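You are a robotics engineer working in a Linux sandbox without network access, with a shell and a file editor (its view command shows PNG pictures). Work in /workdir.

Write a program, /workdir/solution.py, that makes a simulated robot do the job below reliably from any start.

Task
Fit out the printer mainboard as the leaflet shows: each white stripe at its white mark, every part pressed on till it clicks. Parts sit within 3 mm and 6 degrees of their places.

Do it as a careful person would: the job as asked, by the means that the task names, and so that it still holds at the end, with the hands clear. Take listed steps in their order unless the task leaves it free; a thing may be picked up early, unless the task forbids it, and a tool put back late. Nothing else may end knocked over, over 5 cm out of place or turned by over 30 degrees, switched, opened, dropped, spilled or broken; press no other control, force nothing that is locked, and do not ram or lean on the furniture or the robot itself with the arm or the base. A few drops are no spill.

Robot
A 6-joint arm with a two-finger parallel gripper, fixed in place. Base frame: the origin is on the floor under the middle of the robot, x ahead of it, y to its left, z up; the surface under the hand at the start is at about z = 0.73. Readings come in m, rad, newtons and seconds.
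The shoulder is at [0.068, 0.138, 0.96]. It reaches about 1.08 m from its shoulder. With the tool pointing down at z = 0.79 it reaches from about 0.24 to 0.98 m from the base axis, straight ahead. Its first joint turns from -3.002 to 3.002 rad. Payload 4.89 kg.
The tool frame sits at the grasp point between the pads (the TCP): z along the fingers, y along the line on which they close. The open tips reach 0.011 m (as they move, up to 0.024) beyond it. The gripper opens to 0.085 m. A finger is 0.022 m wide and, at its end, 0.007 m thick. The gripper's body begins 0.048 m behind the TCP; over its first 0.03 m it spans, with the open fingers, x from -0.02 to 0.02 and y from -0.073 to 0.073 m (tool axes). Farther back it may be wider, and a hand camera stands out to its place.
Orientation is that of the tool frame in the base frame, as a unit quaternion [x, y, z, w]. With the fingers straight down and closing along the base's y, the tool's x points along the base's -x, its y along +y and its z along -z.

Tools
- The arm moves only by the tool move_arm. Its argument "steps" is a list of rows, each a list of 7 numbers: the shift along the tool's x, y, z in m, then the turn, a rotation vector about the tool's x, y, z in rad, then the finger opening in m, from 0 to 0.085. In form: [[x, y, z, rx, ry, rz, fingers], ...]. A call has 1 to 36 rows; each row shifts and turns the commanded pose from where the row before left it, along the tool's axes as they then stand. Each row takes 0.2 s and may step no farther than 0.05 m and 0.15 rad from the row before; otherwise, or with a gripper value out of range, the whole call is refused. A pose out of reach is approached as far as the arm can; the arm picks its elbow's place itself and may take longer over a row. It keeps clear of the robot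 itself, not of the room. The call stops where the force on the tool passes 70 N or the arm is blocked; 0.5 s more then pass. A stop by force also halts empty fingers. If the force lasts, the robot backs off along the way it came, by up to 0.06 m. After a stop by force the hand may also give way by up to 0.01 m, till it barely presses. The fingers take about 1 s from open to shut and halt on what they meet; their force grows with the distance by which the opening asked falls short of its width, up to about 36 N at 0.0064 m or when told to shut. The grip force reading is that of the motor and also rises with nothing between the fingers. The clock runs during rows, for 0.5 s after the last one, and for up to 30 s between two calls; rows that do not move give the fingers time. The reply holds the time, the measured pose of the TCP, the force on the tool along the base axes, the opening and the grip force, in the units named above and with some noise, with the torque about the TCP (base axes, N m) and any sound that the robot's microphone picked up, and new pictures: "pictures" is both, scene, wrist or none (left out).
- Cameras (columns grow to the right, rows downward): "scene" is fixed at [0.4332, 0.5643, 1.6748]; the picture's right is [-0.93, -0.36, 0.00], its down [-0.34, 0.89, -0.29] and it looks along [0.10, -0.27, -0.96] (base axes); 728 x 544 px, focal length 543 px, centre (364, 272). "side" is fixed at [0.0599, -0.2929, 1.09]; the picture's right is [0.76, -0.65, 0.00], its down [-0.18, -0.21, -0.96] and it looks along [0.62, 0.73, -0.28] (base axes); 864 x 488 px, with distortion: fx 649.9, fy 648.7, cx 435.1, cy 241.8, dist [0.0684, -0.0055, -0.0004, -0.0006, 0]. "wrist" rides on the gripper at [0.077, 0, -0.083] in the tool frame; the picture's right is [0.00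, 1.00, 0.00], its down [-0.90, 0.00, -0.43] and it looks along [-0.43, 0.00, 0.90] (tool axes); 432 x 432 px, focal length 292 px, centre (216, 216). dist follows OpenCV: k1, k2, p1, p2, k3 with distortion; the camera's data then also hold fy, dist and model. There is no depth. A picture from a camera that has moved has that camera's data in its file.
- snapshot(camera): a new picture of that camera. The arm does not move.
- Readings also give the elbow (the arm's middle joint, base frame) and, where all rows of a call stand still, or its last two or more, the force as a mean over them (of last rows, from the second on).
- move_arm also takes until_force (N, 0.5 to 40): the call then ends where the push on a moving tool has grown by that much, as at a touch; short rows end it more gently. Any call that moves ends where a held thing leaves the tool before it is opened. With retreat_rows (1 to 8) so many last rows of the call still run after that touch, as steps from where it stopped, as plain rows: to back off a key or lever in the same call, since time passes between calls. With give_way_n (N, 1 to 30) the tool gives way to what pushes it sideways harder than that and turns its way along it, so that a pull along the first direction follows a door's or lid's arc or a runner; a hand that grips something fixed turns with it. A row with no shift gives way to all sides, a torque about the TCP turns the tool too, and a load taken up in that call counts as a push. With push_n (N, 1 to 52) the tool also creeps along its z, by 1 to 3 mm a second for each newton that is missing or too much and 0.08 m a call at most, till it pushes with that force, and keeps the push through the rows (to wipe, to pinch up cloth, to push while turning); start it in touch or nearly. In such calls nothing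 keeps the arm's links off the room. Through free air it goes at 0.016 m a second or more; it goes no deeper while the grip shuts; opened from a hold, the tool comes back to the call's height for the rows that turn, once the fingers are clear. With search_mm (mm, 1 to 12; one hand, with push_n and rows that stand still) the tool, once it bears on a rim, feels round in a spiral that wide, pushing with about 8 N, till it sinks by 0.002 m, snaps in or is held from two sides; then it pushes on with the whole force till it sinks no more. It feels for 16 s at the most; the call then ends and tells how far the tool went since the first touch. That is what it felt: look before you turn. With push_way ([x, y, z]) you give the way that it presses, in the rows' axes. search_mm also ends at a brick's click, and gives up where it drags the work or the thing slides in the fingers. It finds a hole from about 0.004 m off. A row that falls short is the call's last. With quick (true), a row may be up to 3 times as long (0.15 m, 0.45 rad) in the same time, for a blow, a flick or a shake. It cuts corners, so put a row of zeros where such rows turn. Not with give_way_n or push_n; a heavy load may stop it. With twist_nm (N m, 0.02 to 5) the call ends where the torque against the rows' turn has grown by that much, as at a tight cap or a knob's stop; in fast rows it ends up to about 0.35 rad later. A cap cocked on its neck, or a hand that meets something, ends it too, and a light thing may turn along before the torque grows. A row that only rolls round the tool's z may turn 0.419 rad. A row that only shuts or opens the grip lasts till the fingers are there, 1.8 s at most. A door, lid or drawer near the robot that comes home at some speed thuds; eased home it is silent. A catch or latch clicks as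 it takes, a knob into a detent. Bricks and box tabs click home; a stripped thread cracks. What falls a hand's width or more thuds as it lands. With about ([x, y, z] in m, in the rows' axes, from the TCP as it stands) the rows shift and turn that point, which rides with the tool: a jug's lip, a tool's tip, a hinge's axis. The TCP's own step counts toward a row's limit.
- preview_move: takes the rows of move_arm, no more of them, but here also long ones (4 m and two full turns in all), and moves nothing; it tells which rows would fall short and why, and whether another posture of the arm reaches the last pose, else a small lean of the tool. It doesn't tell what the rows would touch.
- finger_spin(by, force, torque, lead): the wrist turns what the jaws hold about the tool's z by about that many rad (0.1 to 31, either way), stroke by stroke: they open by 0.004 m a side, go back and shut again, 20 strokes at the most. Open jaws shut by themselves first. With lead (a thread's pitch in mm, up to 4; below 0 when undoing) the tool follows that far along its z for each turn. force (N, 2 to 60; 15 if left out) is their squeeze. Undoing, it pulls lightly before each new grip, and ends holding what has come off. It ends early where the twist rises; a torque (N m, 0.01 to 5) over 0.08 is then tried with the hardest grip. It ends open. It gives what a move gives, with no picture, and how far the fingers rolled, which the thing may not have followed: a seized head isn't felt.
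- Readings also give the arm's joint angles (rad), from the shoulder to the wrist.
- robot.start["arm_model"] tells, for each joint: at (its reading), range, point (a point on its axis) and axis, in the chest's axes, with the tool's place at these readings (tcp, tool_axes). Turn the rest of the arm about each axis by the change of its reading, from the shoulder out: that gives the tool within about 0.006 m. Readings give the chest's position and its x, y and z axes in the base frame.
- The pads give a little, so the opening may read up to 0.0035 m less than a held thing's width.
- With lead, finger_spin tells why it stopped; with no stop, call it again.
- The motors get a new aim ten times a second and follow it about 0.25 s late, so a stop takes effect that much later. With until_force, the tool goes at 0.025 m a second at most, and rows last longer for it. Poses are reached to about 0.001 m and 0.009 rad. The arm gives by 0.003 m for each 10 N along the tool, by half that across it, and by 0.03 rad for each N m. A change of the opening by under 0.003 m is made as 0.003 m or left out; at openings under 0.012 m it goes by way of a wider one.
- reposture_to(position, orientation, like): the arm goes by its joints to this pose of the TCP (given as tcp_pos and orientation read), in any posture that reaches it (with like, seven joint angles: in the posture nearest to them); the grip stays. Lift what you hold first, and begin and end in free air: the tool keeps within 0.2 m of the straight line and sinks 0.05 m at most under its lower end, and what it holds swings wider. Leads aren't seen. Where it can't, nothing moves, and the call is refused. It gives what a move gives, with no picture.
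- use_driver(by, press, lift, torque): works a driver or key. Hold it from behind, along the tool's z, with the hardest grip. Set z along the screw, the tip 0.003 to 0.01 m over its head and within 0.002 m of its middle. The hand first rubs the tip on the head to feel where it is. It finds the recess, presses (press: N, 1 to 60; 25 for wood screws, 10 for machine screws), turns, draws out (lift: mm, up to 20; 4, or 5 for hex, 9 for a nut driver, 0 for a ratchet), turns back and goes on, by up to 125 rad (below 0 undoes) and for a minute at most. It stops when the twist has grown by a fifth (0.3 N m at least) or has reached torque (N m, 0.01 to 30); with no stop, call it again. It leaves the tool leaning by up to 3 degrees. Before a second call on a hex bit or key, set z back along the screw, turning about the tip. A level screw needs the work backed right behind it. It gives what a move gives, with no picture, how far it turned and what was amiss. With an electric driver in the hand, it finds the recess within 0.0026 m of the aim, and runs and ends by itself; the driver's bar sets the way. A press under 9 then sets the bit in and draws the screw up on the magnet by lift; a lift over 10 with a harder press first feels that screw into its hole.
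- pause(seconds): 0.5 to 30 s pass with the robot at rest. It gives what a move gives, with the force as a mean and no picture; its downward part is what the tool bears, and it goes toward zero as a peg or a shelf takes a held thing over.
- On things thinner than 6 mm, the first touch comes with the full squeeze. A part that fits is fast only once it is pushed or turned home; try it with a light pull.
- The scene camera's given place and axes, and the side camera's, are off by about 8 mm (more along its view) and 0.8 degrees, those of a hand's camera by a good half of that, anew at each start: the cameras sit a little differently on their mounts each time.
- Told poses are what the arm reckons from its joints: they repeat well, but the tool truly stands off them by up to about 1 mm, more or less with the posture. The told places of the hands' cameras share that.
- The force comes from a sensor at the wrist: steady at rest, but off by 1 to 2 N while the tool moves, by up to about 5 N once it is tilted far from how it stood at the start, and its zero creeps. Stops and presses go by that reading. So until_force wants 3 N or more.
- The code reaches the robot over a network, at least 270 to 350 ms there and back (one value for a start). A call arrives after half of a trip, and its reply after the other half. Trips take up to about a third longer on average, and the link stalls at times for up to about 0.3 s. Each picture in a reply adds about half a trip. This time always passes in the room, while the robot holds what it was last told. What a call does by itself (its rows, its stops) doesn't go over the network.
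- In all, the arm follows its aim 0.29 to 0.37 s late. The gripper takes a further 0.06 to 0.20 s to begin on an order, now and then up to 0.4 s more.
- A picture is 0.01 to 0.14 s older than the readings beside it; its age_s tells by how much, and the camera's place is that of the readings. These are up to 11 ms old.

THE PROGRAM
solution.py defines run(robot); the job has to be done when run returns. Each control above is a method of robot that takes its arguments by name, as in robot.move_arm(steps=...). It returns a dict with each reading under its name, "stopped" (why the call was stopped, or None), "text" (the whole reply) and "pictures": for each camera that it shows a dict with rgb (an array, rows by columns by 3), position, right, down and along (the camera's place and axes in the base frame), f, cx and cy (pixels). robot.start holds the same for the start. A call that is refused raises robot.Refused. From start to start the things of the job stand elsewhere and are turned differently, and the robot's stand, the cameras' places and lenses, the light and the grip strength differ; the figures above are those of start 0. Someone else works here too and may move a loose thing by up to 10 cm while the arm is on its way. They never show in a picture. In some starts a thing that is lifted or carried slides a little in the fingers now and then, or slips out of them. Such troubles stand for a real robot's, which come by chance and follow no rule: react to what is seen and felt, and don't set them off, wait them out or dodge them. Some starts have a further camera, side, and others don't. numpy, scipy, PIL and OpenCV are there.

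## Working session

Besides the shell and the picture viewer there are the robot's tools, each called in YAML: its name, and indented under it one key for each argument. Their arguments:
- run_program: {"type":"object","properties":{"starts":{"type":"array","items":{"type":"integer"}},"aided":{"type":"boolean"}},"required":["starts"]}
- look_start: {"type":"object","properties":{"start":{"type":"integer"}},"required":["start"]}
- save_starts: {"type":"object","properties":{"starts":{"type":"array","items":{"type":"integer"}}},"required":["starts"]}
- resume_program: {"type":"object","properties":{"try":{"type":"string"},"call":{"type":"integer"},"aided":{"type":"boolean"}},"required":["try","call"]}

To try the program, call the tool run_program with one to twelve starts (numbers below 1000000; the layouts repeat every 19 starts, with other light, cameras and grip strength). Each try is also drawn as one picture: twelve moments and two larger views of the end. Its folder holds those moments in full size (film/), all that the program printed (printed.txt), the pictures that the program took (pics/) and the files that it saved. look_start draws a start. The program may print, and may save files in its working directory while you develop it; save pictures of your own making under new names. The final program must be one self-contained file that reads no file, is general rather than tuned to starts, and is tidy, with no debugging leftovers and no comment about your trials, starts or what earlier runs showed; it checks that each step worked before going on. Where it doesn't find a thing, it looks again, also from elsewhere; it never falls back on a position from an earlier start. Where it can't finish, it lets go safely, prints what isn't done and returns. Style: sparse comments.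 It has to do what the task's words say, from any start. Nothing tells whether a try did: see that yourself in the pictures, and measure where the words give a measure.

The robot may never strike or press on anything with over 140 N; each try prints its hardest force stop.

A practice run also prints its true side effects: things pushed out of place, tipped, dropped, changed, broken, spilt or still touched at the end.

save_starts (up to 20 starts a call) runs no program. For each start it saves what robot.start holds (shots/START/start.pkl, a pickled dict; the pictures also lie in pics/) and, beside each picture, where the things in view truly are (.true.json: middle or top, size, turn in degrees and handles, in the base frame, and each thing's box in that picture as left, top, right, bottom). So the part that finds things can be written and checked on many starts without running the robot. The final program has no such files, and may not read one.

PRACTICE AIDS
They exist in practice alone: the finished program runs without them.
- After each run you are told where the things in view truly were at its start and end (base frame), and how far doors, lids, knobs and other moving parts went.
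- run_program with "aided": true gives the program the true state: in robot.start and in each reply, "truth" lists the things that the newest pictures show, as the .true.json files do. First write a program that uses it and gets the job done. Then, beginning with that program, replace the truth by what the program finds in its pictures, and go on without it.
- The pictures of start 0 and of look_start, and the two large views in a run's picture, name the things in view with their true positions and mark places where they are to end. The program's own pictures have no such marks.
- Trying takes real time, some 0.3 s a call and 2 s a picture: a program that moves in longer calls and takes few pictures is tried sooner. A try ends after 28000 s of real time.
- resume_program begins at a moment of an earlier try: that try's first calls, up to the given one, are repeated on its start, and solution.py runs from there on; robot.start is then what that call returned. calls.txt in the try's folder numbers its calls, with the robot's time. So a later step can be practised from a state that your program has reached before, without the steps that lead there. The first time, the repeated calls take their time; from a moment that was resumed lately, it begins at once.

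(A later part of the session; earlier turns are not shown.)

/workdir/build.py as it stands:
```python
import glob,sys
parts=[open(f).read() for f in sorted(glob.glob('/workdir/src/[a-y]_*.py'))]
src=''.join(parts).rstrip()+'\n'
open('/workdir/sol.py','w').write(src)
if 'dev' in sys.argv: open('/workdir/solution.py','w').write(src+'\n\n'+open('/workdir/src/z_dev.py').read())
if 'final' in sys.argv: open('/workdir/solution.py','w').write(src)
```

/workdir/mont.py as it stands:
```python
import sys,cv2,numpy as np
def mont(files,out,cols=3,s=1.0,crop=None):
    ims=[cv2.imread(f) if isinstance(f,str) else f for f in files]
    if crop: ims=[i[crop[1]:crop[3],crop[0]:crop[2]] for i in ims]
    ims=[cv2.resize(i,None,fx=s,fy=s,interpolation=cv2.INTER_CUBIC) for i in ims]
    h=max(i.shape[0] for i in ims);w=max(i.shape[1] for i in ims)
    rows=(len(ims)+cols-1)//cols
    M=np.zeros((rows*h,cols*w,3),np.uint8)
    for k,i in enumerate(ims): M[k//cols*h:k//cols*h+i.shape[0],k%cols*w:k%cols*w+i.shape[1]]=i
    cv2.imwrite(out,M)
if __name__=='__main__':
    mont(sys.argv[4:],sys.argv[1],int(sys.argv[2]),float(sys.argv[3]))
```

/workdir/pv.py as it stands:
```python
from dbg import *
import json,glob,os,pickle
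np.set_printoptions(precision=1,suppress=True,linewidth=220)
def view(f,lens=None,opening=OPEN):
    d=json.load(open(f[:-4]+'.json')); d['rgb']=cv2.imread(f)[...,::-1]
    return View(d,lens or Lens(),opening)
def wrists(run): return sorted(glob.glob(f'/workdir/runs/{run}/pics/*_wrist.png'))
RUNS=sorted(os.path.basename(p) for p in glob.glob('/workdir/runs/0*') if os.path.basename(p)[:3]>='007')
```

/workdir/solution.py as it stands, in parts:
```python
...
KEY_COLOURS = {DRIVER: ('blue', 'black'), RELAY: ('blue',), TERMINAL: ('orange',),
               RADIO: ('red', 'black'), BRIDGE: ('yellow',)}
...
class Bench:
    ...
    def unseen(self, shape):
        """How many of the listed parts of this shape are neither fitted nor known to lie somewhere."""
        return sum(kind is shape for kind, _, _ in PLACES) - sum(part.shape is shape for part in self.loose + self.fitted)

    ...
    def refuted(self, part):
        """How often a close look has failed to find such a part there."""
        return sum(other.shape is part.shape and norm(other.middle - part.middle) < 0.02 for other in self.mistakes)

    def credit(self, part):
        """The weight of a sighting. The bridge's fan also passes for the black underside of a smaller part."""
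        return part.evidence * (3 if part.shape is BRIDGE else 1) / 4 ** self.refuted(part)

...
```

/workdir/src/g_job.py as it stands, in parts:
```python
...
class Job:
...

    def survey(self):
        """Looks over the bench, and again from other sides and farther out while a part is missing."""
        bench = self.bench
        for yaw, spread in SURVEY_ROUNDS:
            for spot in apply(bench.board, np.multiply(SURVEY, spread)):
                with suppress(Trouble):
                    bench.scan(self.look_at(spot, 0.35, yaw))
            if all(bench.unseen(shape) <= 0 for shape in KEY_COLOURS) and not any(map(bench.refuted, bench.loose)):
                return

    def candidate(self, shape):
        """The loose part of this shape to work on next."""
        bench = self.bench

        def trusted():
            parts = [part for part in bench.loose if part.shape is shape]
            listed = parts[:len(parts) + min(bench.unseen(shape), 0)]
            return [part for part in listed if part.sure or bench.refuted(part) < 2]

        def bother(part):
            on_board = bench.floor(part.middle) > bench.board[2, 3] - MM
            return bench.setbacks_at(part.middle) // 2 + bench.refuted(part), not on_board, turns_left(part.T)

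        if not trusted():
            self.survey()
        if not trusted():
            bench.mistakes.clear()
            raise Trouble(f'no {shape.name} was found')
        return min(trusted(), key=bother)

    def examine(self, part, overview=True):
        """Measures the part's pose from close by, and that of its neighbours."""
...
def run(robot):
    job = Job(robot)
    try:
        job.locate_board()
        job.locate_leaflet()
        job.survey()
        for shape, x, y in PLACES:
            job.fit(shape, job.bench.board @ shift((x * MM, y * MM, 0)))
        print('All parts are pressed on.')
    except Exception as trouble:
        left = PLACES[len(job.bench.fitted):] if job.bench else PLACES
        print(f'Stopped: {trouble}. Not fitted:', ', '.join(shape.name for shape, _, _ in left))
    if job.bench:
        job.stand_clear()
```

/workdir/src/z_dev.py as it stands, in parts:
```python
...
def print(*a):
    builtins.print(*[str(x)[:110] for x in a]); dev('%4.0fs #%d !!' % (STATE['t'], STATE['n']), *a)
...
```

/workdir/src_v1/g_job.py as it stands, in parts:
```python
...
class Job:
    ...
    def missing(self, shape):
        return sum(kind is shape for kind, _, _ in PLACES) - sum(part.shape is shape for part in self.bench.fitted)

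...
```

View /workdir/m1.png

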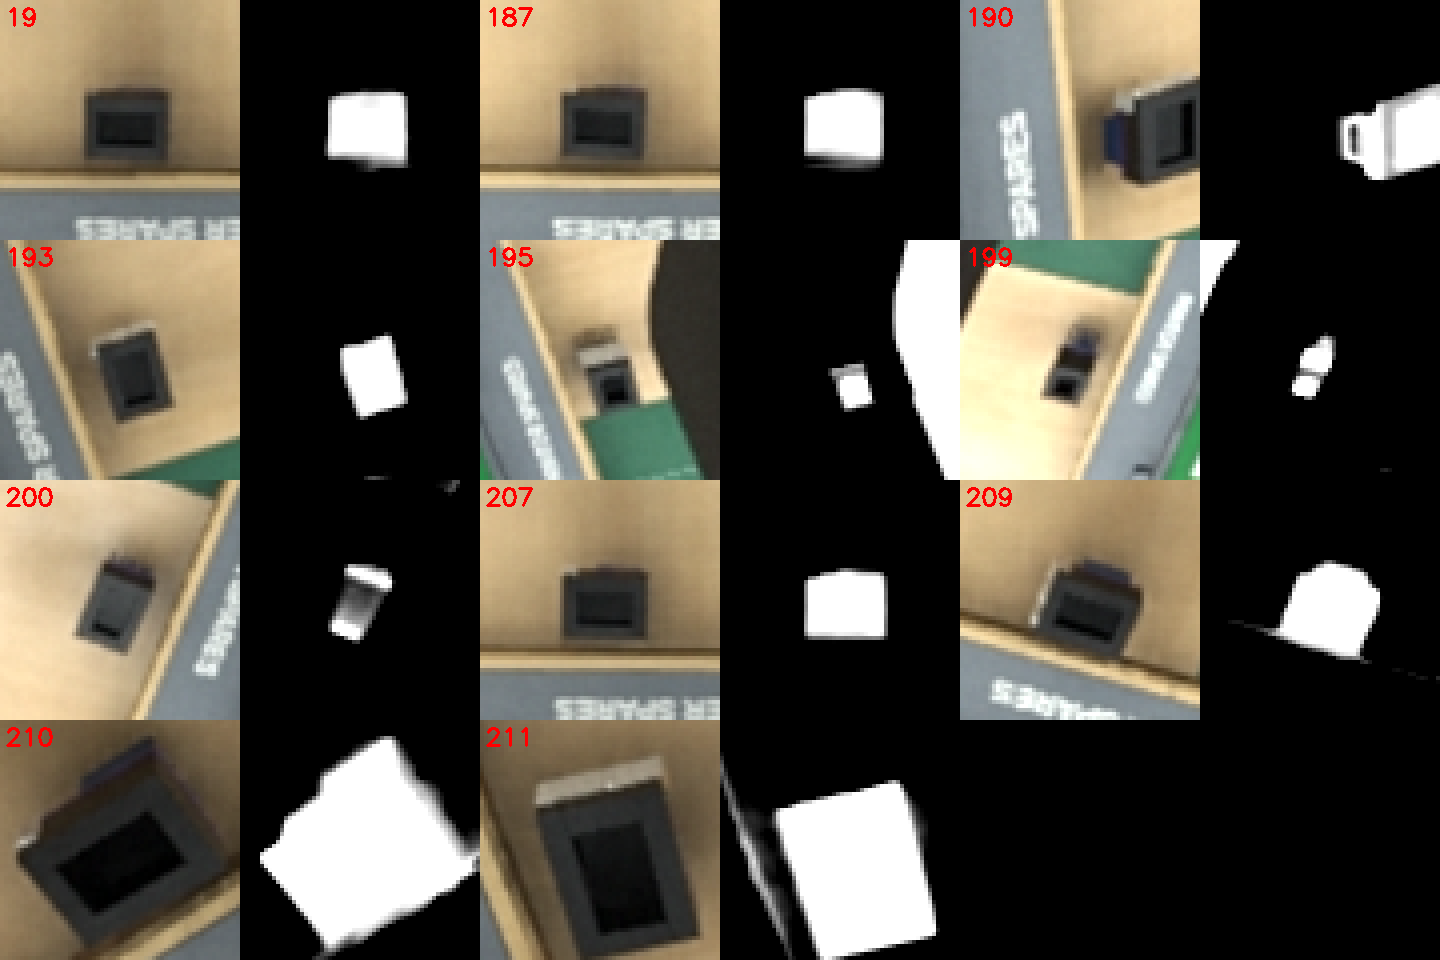

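```bash
cd /workdir && cp solution.py final_v2.py && cat ed.py && python3 - <<'E'
p='src/g_job.py'; s=open(p).read()
def sub(a,b):
    global s
    assert s.count(a)==1,a
    s=s.replace(a,b)
sub('''    def survey(self):
        """Looks over the bench, and again from other sides and farther out while a part is missing."""''',
'''    def survey(self, shapes):
        """Looks over the bench, and again from other sides and farther out while a part of these shapes is missing."""''')
sub('''            if all(bench.unseen(shape) <= 0 for shape in KEY_COLOURS) and not any(map(bench.refuted, bench.loose)):
                return
''','''            doubted = any(bench.refuted(part) for part in bench.loose if part.shape in shapes)
            if all(bench.unseen(shape) <= 0 for shape in shapes) and not doubted:
                return
''')
sub('''            self.survey()
        if not trusted():
            bench.mistakes.clear()''','''            self.survey([shape])
        # It may have been taken for another part, most likely for one of which too many were seen.
        for other in sorted(bench.loose, key=lambda part: (bench.unseen(part.shape), bench.credit(part))):
            if not (trusted() or other.sure or bench.refuted(other)):
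                self.examine(other, overview=False)
        if not trusted():
            bench.mistakes.clear()''')
sub('        job.survey()\n','        job.survey(KEY_COLOURS)\n')
open(p,'w').write(s)
E
python3 build.py final && python3 build.py && diff final_v2.py solution.py; python3 t_unused.py; awk 'length>125' solution.py | wc -l
```

```text
def sub(f, a, b):
    f='/workdir/src/'+f; s=open(f).read(); assert s.count(a)==1,(f,a,s.count(a)); open(f,'w').write(s.replace(a,b))
def between(f, a, b, new):
    f='/workdir/src/'+f; s=open(f).read(); assert s.count(a)==1,(f,a,s.count(a)); i=s.index(a); j=s.index(b,i+1) if b else len(s); open(f,'w').write(s[:i]+new+s[j:])
1266,1267c1266,1267
<     def survey(self):
<         """Looks over the bench, and again from other sides and farther out while a part is missing."""
---
>     def survey(self, shapes):
>         """Looks over the bench, and again from other sides and farther out while a part of these shapes is missing."""
1273c1273,1274
<             if all(bench.unseen(shape) <= 0 for shape in KEY_COLOURS) and not any(map(bench.refuted, bench.loose)):
---
>             doubted = any(bench.refuted(part) for part in bench.loose if part.shape in shapes)
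>             if all(bench.unseen(shape) <= 0 for shape in shapes) and not doubted:
1290c1291,1295
<             self.survey()
---
>             self.survey([shape])
>         # It may have been taken for another part, most likely for one of which too many were seen.
>         for other in sorted(bench.loose, key=lambda part: (bench.unseen(part.shape), bench.credit(part))):
>             if not (trusted() or other.sure or bench.refuted(other)):
>                 self.examine(other, overview=False)
1528c1533
<         job.survey()
---
>         job.survey(KEY_COLOURS)
unused def run
undefined set()
lines 1542 longest [120, 120, 120, 121, 121, 121, 122, 122, 122, 122, 122, 123]
["# The leaflet's steps in their order, with each part's place on the mainboard.", '# What the mainboard stands on, in its frame.', "tool: np.ndarray  # in the part's frame", "# The part in the fingers, its pose in the tool's frame, the grasp, and how it is to lie if put down.", '# Moving about', '# Finding things', '# It may have been taken for another part, most likely for one of which too many were seen.', '# Handling']
[]
0
```

run_program:
  starts: [771340,312011,476018,678983,128864,716560,312361,18229,912357,271760,510122,349921]

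```text
start 771340: the program ran to its end; ended at 1019 s after 344 calls; force stops 0; side effects: none; picture: runs/014_start771340/film.png
truly, at the start (base frame, m): stepper driver middle [0.535, 0.41, 0.747], turned -20.0 degrees; stepper driver middle [0.765, 0.145, 0.742], turned 0.0 degrees; stepper driver middle [0.524, 0.579, 0.74], turned 101.0 degrees; stepper driver middle [0.543, 0.119, 0.747], turned -4.0 degrees; terminal block middle [0.569, 0.583, 0.738], turned -156.0 degrees; bed relay middle [0.646, 0.141, 0.75], turned -168.0 degrees; radio module middle [0.55, 0.006, 0.746], turned -117.0 degrees; fan bridge middle [0.774, 0.296, 0.747], turned -90.0 degrees; printer mainboard middle [0.613, 0.28, 0.747], turned -90.0 degrees; printer spares board middle [0.635, 0.28, 0.737], turned -90.0 degrees
truly, at the end (base frame, m): stepper driver middle [0.641, 0.331, 0.757], turned -90.0 degrees; stepper driver middle [0.641, 0.263, 0.757], turned -90.0 degrees; stepper driver middle [0.64, 0.229, 0.757], turned -90.0 degrees; stepper driver middle [0.641, 0.297, 0.757], turned -90.0 degrees; terminal block middle [0.582, 0.336, 0.757], turned -90.0 degrees; bed relay middle [0.586, 0.281, 0.759], turned -90.0 degrees; radio module middle [0.587, 0.226, 0.754], turned -90.0 degrees; fan bridge middle [0.641, 0.28, 0.768], turned 90.0 degrees; printer mainboard middle [0.614, 0.28, 0.747], turned -90.0 degrees; printer spares board middle [0.635, 0.28, 0.737], turned -90.0 degrees; mainboard leaflet middle [0.903, 0.311, 0.863], turned -92.0 degrees
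Looking again: stopped in row 5: the held thing left the tool; the commanded pose is now the measured one
Looking again: stopped in row 18: the held thing left the tool; the commanded pose is now the measured one
All parts are pressed on.

start 312011: the program ran to its end; ended at 990 s after 326 calls; force stops 0; side effects: none; picture: runs/014_start312011/film.png
truly, at the start (base frame, m): stepper driver middle [0.521, 0.529, 0.747], turned -104.0 degrees; stepper driver middle [0.699, 0.427, 0.747], turned 4.0 degrees; stepper driver middle [0.471, 0.542, 0.747], turned -163.0 degrees; stepper driver middle [0.448, 0.259, 0.74], turned 178.0 degrees; terminal block middle [0.644, 0.555, 0.748], turned 58.0 degrees; bed relay middle [0.648, 0.408, 0.75], turned 44.0 degrees; radio module middle [0.545, 0.086, 0.746], turned -34.0 degrees; fan bridge middle [0.679, 0.28, 0.759], turned -90.0 degrees; yellow bench cloth middle [0.656, -0.183, 0.749], its own corners [[0.592, -0.116, 0.739], [0.641, -0.187, 0.73], [0.629, -0.229, 0.742], [0.71, -0.112, 0.731]], 25% lying open
truly, at the end (base frame, m): stepper driver middle [0.591, 0.264, 0.757], turned -90.0 degrees; stepper driver middle [0.591, 0.332, 0.757], turned -90.0 degrees; stepper driver middle [0.591, 0.298, 0.757], turned -90.0 degrees; stepper driver middle [0.591, 0.23, 0.757], turned -89.0 degrees; terminal block middle [0.532, 0.336, 0.757], turned -90.0 degrees; bed relay middle [0.536, 0.281, 0.758], turned 89.0 degrees; radio module middle [0.538, 0.226, 0.754], turned -90.0 degrees; fan bridge middle [0.591, 0.281, 0.768], turned -90.0 degrees; printer mainboard middle [0.564, 0.281, 0.747], turned -90.0 degrees; printer spares board middle [0.585, 0.28, 0.737], turned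 -90.0 degrees; mainboard leaflet middle [0.828, 0.233, 0.863], turned -88.0 degrees
Looking again: the stepper driver may have been moved
Looking again: stopped in row 3: the held thing left the tool; the commanded pose is now the measured one
Looking again: the stepper driver may have been moved
Looking again: stopped in row 5: the held thing left the tool; the commanded pose is now the measured one
All parts are pressed on.

start 476018: the program ran to its end; ended at 760 s after 259 calls; force stops 0; side effects: none; picture: runs/014_start476018/film.png
truly, at the start (base frame, m): stepper driver middle [0.483, 0.607, 0.747], turned 150.0 degrees; stepper driver middle [0.682, 0.502, 0.747], turned -25.0 degrees; stepper driver middle [0.527, 0.454, 0.747], turned -58.0 degrees; stepper driver middle [0.561, 0.189, 0.747], turned 135.0 degrees; terminal block middle [0.492, 0.496, 0.748], turned 149.0 degrees; bed relay middle [0.651, 0.133, 0.75], turned 164.0 degrees; radio module middle [0.46, 0.371, 0.744], turned 177.0 degrees; fan bridge middle [0.679, 0.33, 0.759], turned -90.0 degrees; printer mainboard middle [0.563, 0.33, 0.747], turned -90.0 degrees; printer spares board middle [0.585, 0.33, 0.737], turned -90.0 degrees; yellow bench cloth middle [0.656, -0.133, 0.749], its own corners [[0.592, -0.066, 0.739], [0.641, -0.137, 0.73], [0.629, -0.179, 0.742], [0.71, -0.062, 0.731]], 25% lying open
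truly, at the end (base frame, m): stepper driver middle [0.591, 0.347, 0.757], turned -90.0 degrees; stepper driver middle [0.591, 0.381, 0.757], turned -90.0 degrees; stepper driver middle [0.591, 0.313, 0.757], turned -90.0 degrees; stepper driver middle [0.591, 0.279, 0.757], turned -90.0 degrees; terminal block middle [0.532, 0.385, 0.757], turned -91.0 degrees; bed relay middle [0.536, 0.33, 0.758], turned 90.0 degrees; radio module middle [0.538, 0.275, 0.754], turned -90.0 degrees; fan bridge middle [0.591, 0.33, 0.768], turned -90.0 degrees; printer mainboard middle [0.564, 0.33, 0.747], turned -90.0 degrees; printer spares board middle [0.585, 0.33, 0.737], turned -90.0 degrees; mainboard leaflet middle [0.874, 0.376, 0.863], turned -91.0 degrees
All parts are pressed on.

start 678983: the program ran to its end; ended at 790 s after 281 calls; force stops 0; side effects: none; picture: runs/014_start678983/film.png
truly, at the start (base frame, m): stepper driver middle [0.475, 0.588, 0.747], turned -73.0 degrees; stepper driver middle [0.699, 0.562, 0.747], turned 54.0 degrees; stepper driver middle [0.688, 0.621, 0.747], turned 177.0 degrees; stepper driver middle [0.549, 0.658, 0.747], turned -151.0 degrees; terminal block middle [0.457, 0.393, 0.746], turned 147.0 degrees; bed relay middle [0.696, 0.232, 0.75], turned 151.0 degrees; radio module middle [0.656, 0.146, 0.746], turned -109.0 degrees; fan bridge middle [0.683, 0.432, 0.759], turned 105.0 degrees; printer mainboard middle [0.563, 0.38, 0.747], turned -90.0 degrees; printer spares board middle [0.585, 0.38, 0.737], turned -90.0 degrees
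truly, at the end (base frame, m): stepper driver middle [0.591, 0.432, 0.757], turned -90.0 degrees; stepper driver middle [0.591, 0.33, 0.757], turned -90.0 degrees; stepper driver middle [0.591, 0.364, 0.757], turned -90.0 degrees; stepper driver middle [0.591, 0.398, 0.757], turned -91.0 degrees; terminal block middle [0.532, 0.436, 0.757], turned -90.0 degrees; bed relay middle [0.536, 0.381, 0.758], turned 90.0 degrees; radio module middle [0.538, 0.326, 0.754], turned -90.0 degrees; fan bridge middle [0.591, 0.381, 0.768], turned 90.0 degrees; printer mainboard middle [0.564, 0.381, 0.747], turned -90.0 degrees; printer spares board middle [0.585, 0.38, 0.737], turned -90.0 degrees; mainboard leaflet middle [0.848, 0.459, 0.863], turned -91.0 degrees
Looking again: stopped in row 17: the held thing left the tool; the commanded pose is now the measured one
Looking again: stopped in row 1: the held thing left the tool; the commanded pose is now the measured one
All parts are pressed on.

start 128864: the program ran to its end; ended at 794 s after 261 calls; force stops 0; side effects: none; picture: runs/014_start128864/film.png
truly, at the start (base frame, m): stepper driver middle [0.661, 0.395, 0.747], turned 177.0 degrees; stepper driver middle [0.842, 0.439, 0.747], turned -25.0 degrees; stepper driver middle [0.602, 0.458, 0.742], turned -158.0 degrees; stepper driver middle [0.8, 0.495, 0.747], turned -179.0 degrees; terminal block middle [0.681, 0.466, 0.748], turned 103.0 degrees; bed relay middle [0.747, 0.095, 0.75], turned -28.0 degrees; radio module middle [0.621, 0.049, 0.746], turned -177.0 degrees; fan bridge middle [0.746, 0.022, 0.759], turned 165.0 degrees
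truly, at the end (base frame, m): stepper driver middle [0.741, 0.179, 0.757], turned -90.0 degrees; stepper driver middle [0.741, 0.281, 0.757], turned -90.0 degrees; stepper driver middle [0.741, 0.213, 0.757], turned -90.0 degrees; stepper driver middle [0.741, 0.247, 0.757], turned -90.0 degrees; terminal block middle [0.682, 0.285, 0.757], turned -90.0 degrees; bed relay middle [0.686, 0.23, 0.758], turned -90.0 degrees; radio module middle [0.688, 0.175, 0.754], turned -90.0 degrees; fan bridge middle [0.741, 0.23, 0.768], turned 90.0 degrees; printer mainboard middle [0.714, 0.23, 0.747], turned -90.0 degrees; printer spares board middle [0.736, 0.23, 0.737], turned -90.0 degrees; mainboard leaflet middle [1.008, 0.307, 0.863], turned -99.0 degrees
Looking again: the stepper driver may have been moved
All parts are pressed on.

start 716560: the program ran to its end; ended at 795 s after 274 calls; force stops 0; side effects: none; picture: runs/014_start716560/film.png
truly, at the start (base frame, m): stepper driver middle [0.595, 0.392, 0.74], turned 123.0 degrees; stepper driver middle [0.819, 0.518, 0.747], turned -125.0 degrees; stepper driver middle [0.66, 0.459, 0.747], turned 21.0 degrees; stepper driver middle [0.629, 0.537, 0.747], turned 12.0 degrees; terminal block middle [0.733, 0.452, 0.748], turned 9.0 degrees; bed relay middle [0.848, 0.16, 0.75], turned 116.0 degrees; radio module middle [0.616, 0.147, 0.746], turned 150.0 degrees; fan bridge middle [0.829, 0.33, 0.759], turned -90.0 degrees; printer mainboard middle [0.713, 0.33, 0.747], turned -90.0 degrees; printer spares board middle [0.735, 0.33, 0.737], turned -90.0 degrees
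truly, at the end (base frame, m): stepper driver middle [0.74, 0.279, 0.757], turned -90.0 degrees; stepper driver middle [0.74, 0.313, 0.757], turned -90.0 degrees; stepper driver middle [0.74, 0.381, 0.757], turned -90.0 degrees; stepper driver middle [0.74, 0.347, 0.757], turned -90.0 degrees; terminal block middle [0.681, 0.385, 0.757], turned -90.0 degrees; bed relay middle [0.685, 0.33, 0.758], turned 91.0 degrees; radio module middle [0.687, 0.275, 0.754], turned -90.0 degrees; fan bridge middle [0.74, 0.33, 0.768], turned -90.0 degrees; printer mainboard middle [0.713, 0.33, 0.747], turned -90.0 degrees; printer spares board middle [0.735, 0.33, 0.737], turned -90.0 degrees; mainboard leaflet middle [1.036, 0.293, 0.863], turned -87.0 degrees
Looking again: the stepper driver is not where it was seen
All parts are pressed on.

start 312361: the program ran to its end; ended at 718 s after 238 calls; force stops 0; side effects: none; picture: runs/014_start312361/film.png
truly, at the start (base frame, m): stepper driver middle [0.582, 0.467, 0.747], turned 141.0 degrees; stepper driver middle [0.668, 0.446, 0.747], turned -39.0 degrees; stepper driver middle [0.589, 0.357, 0.747], turned 164.0 degrees; stepper driver middle [0.53, 0.432, 0.747], turned -4.0 degrees; terminal block middle [0.614, 0.516, 0.747], turned -125.0 degrees; bed relay middle [0.645, 0.038, 0.75], turned -92.0 degrees; radio module middle [0.656, -0.031, 0.746], turned 36.0 degrees; fan bridge middle [0.729, 0.23, 0.759], turned -90.0 degrees; yellow bench cloth middle [0.706, -0.233, 0.749], its own corners [[0.642, -0.166, 0.739], [0.691, -0.237, 0.73], [0.679, -0.279, 0.742], [0.76, -0.162, 0.731]], 25% lying open
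truly, at the end (base frame, m): stepper driver middle [0.641, 0.213, 0.757], turned -90.0 degrees; stepper driver middle [0.641, 0.247, 0.757], turned -90.0 degrees; stepper driver middle [0.641, 0.179, 0.757], turned -90.0 degrees; stepper driver middle [0.641, 0.281, 0.757], turned -90.0 degrees; terminal block middle [0.582, 0.286, 0.757], turned -91.0 degrees; bed relay middle [0.586, 0.231, 0.758], turned -90.0 degrees; radio module middle [0.588, 0.176, 0.754], turned -91.0 degrees; fan bridge middle [0.641, 0.23, 0.768], turned -90.0 degrees; printer mainboard middle [0.614, 0.23, 0.747], turned -90.0 degrees; printer spares board middle [0.635, 0.23, 0.737], turned -90.0 degrees; mainboard leaflet middle [0.893, 0.201, 0.863], turned -95.0 degrees
All parts are pressed on.

start 18229: the program ran to its end; ended at 710 s after 239 calls; force stops 0; side effects: none; picture: runs/014_start18229/film.png
truly, at the start (base frame, m): stepper driver middle [0.702, 0.558, 0.747], turned -36.0 degrees; stepper driver middle [0.769, 0.429, 0.747], turned -84.0 degrees; stepper driver middle [0.576, 0.516, 0.747], turned 55.0 degrees; stepper driver middle [0.57, 0.213, 0.747], turned -87.0 degrees; terminal block middle [0.621, 0.542, 0.748], turned 69.0 degrees; bed relay middle [0.765, 0.074, 0.75], turned -124.0 degrees; radio module middle [0.589, 0.008, 0.746], turned 14.0 degrees; fan bridge middle [0.779, 0.28, 0.759], turned -90.0 degrees
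truly, at the end (base frame, m): stepper driver middle [0.691, 0.264, 0.757], turned -90.0 degrees; stepper driver middle [0.691, 0.332, 0.757], turned -90.0 degrees; stepper driver middle [0.691, 0.298, 0.757], turned -90.0 degrees; stepper driver middle [0.691, 0.23, 0.757], turned -90.0 degrees; terminal block middle [0.632, 0.336, 0.757], turned -90.0 degrees; bed relay middle [0.636, 0.281, 0.758], turned -90.0 degrees; radio module middle [0.638, 0.226, 0.754], turned -90.0 degrees; fan bridge middle [0.691, 0.281, 0.768], turned -90.0 degrees; printer mainboard middle [0.664, 0.281, 0.747], turned -90.0 degrees; printer spares board middle [0.685, 0.28, 0.737], turned -90.0 degrees; mainboard leaflet middle [0.969, 0.229, 0.863], turned -85.0 degrees
All parts are pressed on.

start 912357: the program ran to its end; ended at 1575 s after 322 calls; force stops 0; side effects: none; picture: runs/014_start912357/film.png
truly, at the start (base frame, m): stepper driver middle [0.563, 0.509, 0.747], turned -14.0 degrees; stepper driver middle [0.643, 0.401, 0.747], turned 92.0 degrees; stepper driver middle [0.707, 0.521, 0.742], turned 90.0 degrees; stepper driver middle [0.589, 0.418, 0.747], turned -142.0 degrees; terminal block middle [0.594, 0.458, 0.748], turned -178.0 degrees; bed relay middle [0.66, 0.077, 0.75], turned -86.0 degrees; radio module middle [0.547, -0.033, 0.746], turned -32.0 degrees; fan bridge middle [0.729, 0.23, 0.759], turned -90.0 degrees; printer mainboard middle [0.613, 0.23, 0.747], turned -90.0 degrees; printer spares board middle [0.635, 0.23, 0.737], turned -90.0 degrees
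truly, at the end (base frame, m): stepper driver middle [0.714, 0.577, 0.738], turned -69.0 degrees; stepper driver middle [0.64, 0.281, 0.757], turned -90.0 degrees; stepper driver middle [0.64, 0.213, 0.757], turned -90.0 degrees; stepper driver middle [0.64, 0.247, 0.757], turned -90.0 degrees; terminal block middle [0.594, 0.458, 0.748], turned -178.0 degrees; bed relay middle [0.66, 0.077, 0.75], turned -86.0 degrees; radio module middle [0.547, -0.033, 0.746], turned -32.0 degrees; fan bridge middle [0.729, 0.23, 0.759], turned -90.0 degrees; printer mainboard middle [0.613, 0.23, 0.747], turned -90.0 degrees; printer spares board middle [0.635, 0.23, 0.737], turned -90.0 degrees; mainboard leaflet middle [0.912, 0.289, 0.863], turned -94.0 degrees
Looking again: stopped in row 2: the held thing left the tool; the commanded pose is now the measured one
Looking again: stopped in row 4: the held thing left the tool; the commanded pose is now the measured one
Looking again: stopped in row 32: the held thing left the tool; the commanded pose is now the measured one
Looking again: stopped in row 9: the held thing left the tool; the commanded pose is now the measured one
Looking again: no room to take the stepper driver
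Looking again: the stepper driver may have been moved
Looking again: no room to take the stepper driver
Looking again: no room to take the stepper driver
Looking again: no room to take the stepper driver
Looking again: no room to take the stepper driver
Looking again: no room to take the stepper driver
Looking again: no room to take the stepper driver
Looking again: no room to take the stepper driver
Looking again: no room to take the stepper driver
Looking again: no room to take the stepper driver
Looking again: no room to take the stepper driver
Looking again: no room to take the stepper driver
Looking again: no room to take the stepper driver
Looking again: no room to take the stepper driver
Looking again: no room to take the stepper driver
Looking again: no room to take the stepper driver
Looking again: no room to take the stepper driver
Looking again: no room to take the stepper driver
Looking again: no room to take the stepper driver
Looking again: no room to take the stepper driver
Looking again: no room to take the stepper driver
Looking again: no room to take the stepper driver
Looking again: no room to take the stepper driver
Looking again: no room to take the stepper driver
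Looking again: no room to take the stepper driver
Looking again: no room to take the stepper driver
Looking again: no room to take the stepper driver
Looking again: no room to take the stepper driver
Looking again: no room to take the stepper driver
Looking again: no room to take the stepper driver
Looking again: no room to take the stepper driver
Stopped: the stepper driver could not be fitted. Not fitted: stepper driver, terminal block, radio module, bed relay, fan bridge

start 271760: the program ran to its end; ended at 904 s after 304 calls; force stops 0; side effects: none; picture: runs/014_start271760/film.png
truly, at the start (base frame, m): stepper driver middle [0.564, 0.478, 0.74], turned 105.0 degrees; stepper driver middle [0.66, 0.343, 0.747], turned -170.0 degrees; stepper driver middle [0.471, 0.256, 0.747], turned -4.0 degrees; stepper driver middle [0.699, 0.406, 0.747], turned 39.0 degrees; terminal block middle [0.506, 0.34, 0.748], turned -105.0 degrees; bed relay middle [0.669, 0.029, 0.75], turned 128.0 degrees; radio module middle [0.488, 0.031, 0.746], turned 40.0 degrees; fan bridge middle [0.679, 0.18, 0.759], turned -90.0 degrees; yellow bench cloth middle [0.656, -0.283, 0.749], its own corners [[0.592, -0.216, 0.739], [0.641, -0.287, 0.73], [0.629, -0.329, 0.742], [0.71, -0.212, 0.731]], 25% lying open
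truly, at the end (base frame, m): stepper driver middle [0.59, 0.13, 0.757], turned -90.0 degrees; stepper driver middle [0.59, 0.198, 0.757], turned -90.0 degrees; stepper driver middle [0.59, 0.232, 0.757], turned -90.0 degrees; stepper driver middle [0.59, 0.164, 0.757], turned -90.0 degrees; terminal block middle [0.531, 0.236, 0.757], turned -90.0 degrees; bed relay middle [0.535, 0.181, 0.759], turned 90.0 degrees; radio module middle [0.537, 0.126, 0.754], turned -90.0 degrees; fan bridge middle [0.59, 0.181, 0.768], turned -90.0 degrees; printer mainboard middle [0.563, 0.181, 0.747], turned -90.0 degrees; printer spares board middle [0.585, 0.18, 0.737], turned -90.0 degrees; mainboard leaflet middle [0.882, 0.135, 0.863], turned -89.0 degrees
Looking again: stopped in row 12: the held thing left the tool; the commanded pose is now the measured one
Looking again: the stepper driver is not where it was seen
Looking again: stopped in row 10: the held thing left the tool; the commanded pose is now the measured one
All parts are pressed on.

start 510122: the program ran to its end; ended at 1202 s after 415 calls; force stops 0; side effects: none; picture: runs/014_start510122/film.png
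truly, at the start (base frame, m): stepper driver middle [0.474, 0.327, 0.747], turned -41.0 degrees; stepper driver middle [0.681, 0.382, 0.747], turned 48.0 degrees; stepper driver middle [0.527, 0.426, 0.747], turned -58.0 degrees; stepper driver middle [0.573, 0.445, 0.747], turned 63.0 degrees; terminal block middle [0.458, 0.437, 0.746], turned -13.0 degrees; bed relay middle [0.659, 0.005, 0.75], turned 129.0 degrees; radio module middle [0.569, 0.03, 0.746], turned -151.0 degrees; fan bridge middle [0.689, 0.245, 0.759], turned 76.0 degrees; printer mainboard middle [0.563, 0.18, 0.747], turned -90.0 degrees; printer spares board middle [0.585, 0.18, 0.737], turned -90.0 degrees; mainboard leaflet middle [0.87, 0.101, 0.863], turned -85.0 degrees
truly, at the end (base frame, m): stepper driver middle [0.59, 0.163, 0.757], turned -90.0 degrees; stepper driver middle [0.59, 0.231, 0.757], turned -90.0 degrees; stepper driver middle [0.59, 0.129, 0.757], turned -90.0 degrees; stepper driver middle [0.59, 0.197, 0.757], turned -90.0 degrees; terminal block middle [0.531, 0.235, 0.757], turned -90.0 degrees; bed relay middle [0.535, 0.18, 0.758], turned 90.0 degrees; radio module middle [0.537, 0.125, 0.754], turned -90.0 degrees; fan bridge middle [0.59, 0.18, 0.768], turned 90.0 degrees; printer mainboard middle [0.563, 0.18, 0.747], turned -90.0 degrees; printer spares board middle [0.585, 0.18, 0.737], turned -90.0 degrees; mainboard leaflet middle [0.87, 0.101, 0.863], turned -85.0 degrees
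Looking again: stopped in row 5: the held thing left the tool; the commanded pose is now the measured one
Looking again: stopped in row 11: the held thing left the tool; the commanded pose is now the measured one
Looking again: stopped in row 24: the held thing left the tool; the commanded pose is now the measured one
Looking again: stopped in row 20: the held thing left the tool; the commanded pose is now the measured one
Looking again: stopped in row 18: the held thing left the tool; the commanded pose is now the measured one
Looking again: stopped in row 11: the held thing left the tool; the commanded pose is now the measured one
All parts are pressed on.

start 349921: the program ran to its end; ended at 770 s after 262 calls; force stops 0; side effects: none; picture: runs/014_start349921/film.png
truly, at the start (base frame, m): stepper driver middle [0.518, 0.437, 0.747], turned -28.0 degrees; stepper driver middle [0.663, 0.489, 0.747], turned 135.0 degrees; stepper driver middle [0.598, 0.619, 0.743], turned 103.0 degrees; stepper driver middle [0.624, 0.155, 0.747], turned 138.0 degrees; terminal block middle [0.537, 0.5, 0.748], turned 96.0 degrees; bed relay middle [0.722, 0.165, 0.75], turned 16.0 degrees; radio module middle [0.557, 0.108, 0.746], turned 2.0 degrees; fan bridge middle [0.736, 0.428, 0.759], turned -93.0 degrees; printer mainboard middle [0.613, 0.33, 0.747], turned -90.0 degrees; printer spares board middle [0.635, 0.33, 0.737], turned -90.0 degrees
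truly, at the end (base frame, m): stepper driver middle [0.641, 0.347, 0.757], turned -90.0 degrees; stepper driver middle [0.641, 0.313, 0.757], turned -90.0 degrees; stepper driver middle [0.641, 0.381, 0.757], turned -90.0 degrees; stepper driver middle [0.641, 0.279, 0.757], turned -90.0 degrees; terminal block middle [0.582, 0.385, 0.757], turned -90.0 degrees; bed relay middle [0.586, 0.33, 0.758], turned 90.0 degrees; radio module middle [0.588, 0.275, 0.754], turned -90.0 degrees; fan bridge middle [0.641, 0.33, 0.768], turned -90.0 degrees; printer mainboard middle [0.614, 0.33, 0.747], turned -90.0 degrees; printer spares board middle [0.635, 0.33, 0.737], turned -90.0 degrees; mainboard leaflet middle [0.91, 0.351, 0.863], turned -90.0 degrees
Looking again: the stepper driver may have been moved
All parts are pressed on.
```

```bash
cd /workdir && cat > t_912.py <<'E'
from t_771 import *
run='014_start912357'
fs=wrists(run); print(len(fs))
ims=[]
for f in fs[-10:-2]:
    im=cv2.imread(f); cv2.putText(im,os.path.basename(f)[:3],(5,25),0,0.8,(0,0,255),2); ims.append(im)
mont(ims,'/workdir/m1.png',4,0.85)
E
python3 t_912.py; cat src/f_plan.py
```

```text
174
# ---------------------------------------------------------------- choosing a grasp

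HOVER, LEAST_ROOM, STEEPEST = 0.07, 1.2 * MM, np.radians(56)
PLAY, RELEASE_PLAY = (12 * MM, 7 * MM), 7 * MM
HALF_TURN, FIRM_GRASP = pose(turn(np.pi * Z)), 1.3


@dataclass
class Grasp:
    tool: np.ndarray  # in the part's frame
    width: float
    merit: float
    play: float = PLAY[0]


def turns_left(T):
    """How many times a part has to be turned over before it can be taken from above."""
    return int(tilt(T) > np.radians(50)) + int(tilt(T) > np.radians(135))


def headroom(shape, T, tools, width):
    """Heights of the fingers and of the rest of the hand over the part's lowest point."""
    up = tools[:, :3].transpose(0, 2, 1) @ T[2, :3]
    floor = (shape.corners @ T[2, :3]).min()
    return [(up[:, :3] @ boxes.corners().reshape(-1, 3).T).min(1) + up[:, 3] - floor
            for boxes in (fingers(width + PLAY[0], width), hand_body(width + PLAY[0]))]


def pinches(shape, box, axis, downs, steepest):
    """Tool poses that close on a box along one of its axes, with the area and the middle of the touch."""
    middle, half = shape.solids.frames[box, :3, 3], shape.solids.halves[box]
    y, a, b = np.roll(np.eye(3), -axis, 0)
    face = np.array([i * a + j * b for i in np.arange(-half @ a + MM / 4, half @ a, MM / 2)
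                     for j in np.arange(-half @ b + MM / 4, half @ b, MM / 2)])
    for angle in np.radians(np.arange(0, 360, 5)):
        z = np.cos(angle) * a + np.sin(angle) * b
        if all(z @ down > np.cos(limit) for down, limit in zip(downs, steepest)):
            x = np.cross(y, z)
            sideways = np.arange(-24, 25, 1.5) * MM
            deep = np.arange((face @ z).min() + 3 * MM, (face @ z).max() + 4 * MM, max(MM / 2, np.ptp(face @ z) / 30))
            across = (abs(face @ x - sideways[:, None]) < PAD_HALF_WIDTH) * 1.0
            along = (abs(face @ z - deep[:, None] + PAD_LENGTH / 2) < PAD_LENGTH / 2).T * 1.0
            count = across @ along
            touch = np.stack([(across * face[:, k]) @ along for k in range(3)], -1) / np.maximum(count, 1)[..., None]
            places = middle + sideways[:, None, None] * x + (deep[:, None] - tip(2 * half[axis])) * z
            yield pose(np.c_[x, y, z], places.reshape(-1, 3)), count.ravel() * (MM / 2) ** 2, middle + touch.reshape(-1, 3)


def grasps(shape, T, rest, pressing):
    """Grasps that suit a part both as it lies and when set down like `rest` on level ground, the best first."""
    found = []
    for box, axis in itertools.product(range(shape.grips), range(3)):
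        width = 2 * shape.solids.halves[box, axis]
        others = shape.solids[np.arange(len(shape.solids)) != box]
        sets = list(pinches(shape, box, axis, (-T[2, :3], -rest[2, :3]), (STEEPEST, 0.01 if pressing else STEEPEST)))
        if not sets:
            continue
        tools, area, touch = map(np.concatenate, zip(*sets))
        enough = area > (50 if pressing else 18) * MM ** 2
        tools = np.r_[tools[enough], tools[enough] @ HALF_TURN]
        area, touch = np.tile(area[enough], 2), np.tile(touch[enough], (2, 1))
        tips, body = np.minimum(headroom(shape, T, tools, width), headroom(shape, rest, tools, width))
        slant = np.maximum(lean(T @ tools), lean(rest @ tools))
        lever = norm((touch - shape.centre)[:, :2] if pressing else touch - shape.centre)
        centred = abs(((touch - tools[:, :3, 3]) * tools[:, :3, 0]).sum(1))
        merit = (np.sqrt(np.minimum(area / ((120 if pressing else 70) * MM ** 2), 1)) - lever / 0.08 - centred / 0.06
                 - 0.3 * slant - 1.2 * np.maximum(slant - np.pi / 4, 0)
                 + 0.5 * np.minimum(tips / (5 * MM if pressing else 3 * MM), 1) + 0.3 * np.minimum(body / (12 * MM), 1))
        keep = np.flatnonzero((tips > LEAST_ROOM) & (body > BODY_MARGIN + LEAST_ROOM))
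        keep = keep[fingers(width + PLAY[0], width).gaps(tools[keep], others).min(1) > 0.8 * MM]
        found += [Grasp(tools[k], width, merit[k]) for k in keep]
    return sorted(found, key=lambda grasp: -grasp.merit)


def backed_off(tools, distance):
    """The tool drawn back as nearly straight up as the gap between its fingers allows."""
    closing = tools[..., :3, 1]
    return shift(unit(Z - closing * closing[..., 2:]) * distance) @ tools


def room_at(tools, width, play, obstacles, own=Boxes()):
    """The least clearance at each tool pose and on the way to it."""
    room = clearance(tools, width + play, obstacles, width)
    for distance in (4 * MM, 9 * MM, 16 * MM, 25 * MM, 40 * MM, HOVER):
        still = room > 0
        if still.any():
            on_the_way = clearance(backed_off(tools[still], distance), width + play, obstacles + own)
            room[still] = np.minimum(room[still], on_the_way)
    return room


def workable(candidates, T, obstacles, own=Boxes(), plays=PLAY, count=60):
    """The best of the grasps that have room on a part at T, rated anew by that room."""
    found = []
    for first in range(0, len(candidates), 600):
        for width in {grasp.width for grasp in candidates[first:first + 600]}:
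            group = [grasp for grasp in candidates[first:first + 600] if grasp.width == width]
            for play in plays:
                room = room_at(T @ np.array([grasp.tool for grasp in group]), width, play, obstacles, own)
                found += [Grasp(grasp.tool, width, grasp.merit + 0.3 * min(r / (2.5 * MM), 1) + 15 * play, play)
                          for grasp, r in zip(group, room) if r > LEAST_ROOM]
                group = [grasp for grasp, r in zip(group, room) if r <= LEAST_ROOM]
                if not group:
                    break
        if len(found) >= count:
            break
    return sorted(found, key=lambda grasp: -grasp.merit)


def plan_fitting(bench, part, seat):
    """A grasp that takes the part from where it lies straight to its seat, with that seat; or None."""
    shape, obstacles, options = part.shape, bench.obstacles(part), []
    candidates = grasps(shape, part.T, np.eye(4), pressing=True)
    for end in (seat, seat @ HALF_TURN) if shape.symmetric else (seat,):
        at_seat = workable(candidates, end, obstacles, plays=(RELEASE_PLAY,), count=300)
        for grasp in workable(at_seat, part.T, obstacles, part.solids):
            awkward = sum(abs(posture(T @ grasp.tool)[1][0]) for T in (end, end, part.T))
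            options.append((grasp.merit - 0.02 * awkward, grasp, end))
    return max(options, key=lambda option: option[0])[1:] if options else None


def free_places(bench, part, rest):
    """Poses on the spares board with the part lying like `rest`, the roomiest first."""
    things = bench.things(part)
    spots = np.array([(x, y, SPARES_TOP) for x in np.arange(-0.25, 0.251, 0.02) for y in np.arange(-0.07, 0.121, 0.019)])
    headings = pose(turn(np.arange(12)[:, None] * np.pi / 6 * Z))
    poses = (bench.board @ shift(spots)[:, None] @ headings @ rest).reshape(-1, 4, 4)
    corners = (poses[:, None, :3, :3] @ part.shape.corners[..., None])[..., 0] + poses[:, None, :3, 3]
    inside = (SPARES.halves[0] - abs(SPARES.at(bench.board).local(corners)))[:, 0, :2].reshape(len(poses), -1).min(1)
    room = part.shape.solids.gaps(poses, things, 0.05).min(1)
    merit = room + 0.5 * np.minimum(inside, 0.03) - 0.05 * norm(poses[:, :3, 3] - part.middle)
    merit -= 0.04 * bench.setbacks_at(poses[:, :3, 3], 0.04)
    order = np.argsort(-merit)
    return poses[order[(room[order] > 15 * MM) & (inside[order] > 12 * MM)]]


def next_grasps(shape, rest):
    """Some good ways to go on with a part that lies like `rest`."""
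    left = turns_left(rest)
    ends = [T for T in shape.rests if turns_left(T) == max(left - 1, 0)]
    best = sorted((grasp for end in ends for grasp in grasps(shape, rest, end, not left)), key=lambda grasp: -grasp.merit)
    return [grasp for grasp in best[:200:10] if grasp.merit > best[0].merit - 0.15]


def choose_place(bench, part, rest, grasp):
    """A free place to leave a part that is held in this grasp, where it can be taken again; or None."""
    obstacles, onward = bench.obstacles(part), next_grasps(part.shape, rest)
    places = free_places(bench, part, rest)[:700]
    for first in range(0, len(places), 70):
        batch = places[first:first + 70]
        tools = batch @ grasp.tool
        ways = sum((clearance(batch @ g.tool, g.width + PLAY[0], obstacles) > LEAST_ROOM for g in onward),
                   np.zeros(len(batch)))
        good = (ways > 0) & (room_at(tools, grasp.width, PLAY[0], obstacles) > LEAST_ROOM)
        if good.any():
            ease = 0.05 * ways - 0.3 * abs(posture(tools)[1]) - np.arange(len(batch)) / 100
            return batch[np.where(good, ease, -np.inf).argmax()]
    return None


def tipped(shape, T, angle):
    """The part on one edge of its underside, leaning toward its pose T so little that it rocks upright."""
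    rot = turn(-unit(swing(Z, T[2, :3])) * angle)
    return pose(rot, -(rot @ shape.centre) * (1, 1, 0) - (shape.corners @ rot[2]).min() * Z)


def plan_turning(bench, part, firm=FIRM_GRASP):
    """A grasp and a way of lying that leave the part nearer to upright, or at least easier to get at; or None."""
    shape, obstacles, options = part.shape, bench.obstacles(part), []
    ends = [(rest, 0.0) for rest in shape.rests if turns_left(rest) <= turns_left(part.T) and abs(tilt(rest) - 2.2) > 0.3]
    if turns_left(part.T) == 1 and shape is not BRIDGE:
        ends.append((tipped(shape, part.T, np.radians(17)), 0.35))
    for rest, penalty in ends:
        for grasp in workable(grasps(shape, part.T, rest, False), part.T, obstacles, part.solids)[:24:4]:
            options.append(((grasp.merit < firm, turns_left(rest), penalty - grasp.merit), grasp, rest))
    for _, grasp, rest in sorted(options, key=lambda option: option[0]):
        if choose_place(bench, part, rest, grasp) is not None:
            return grasp, rest
    return None
```

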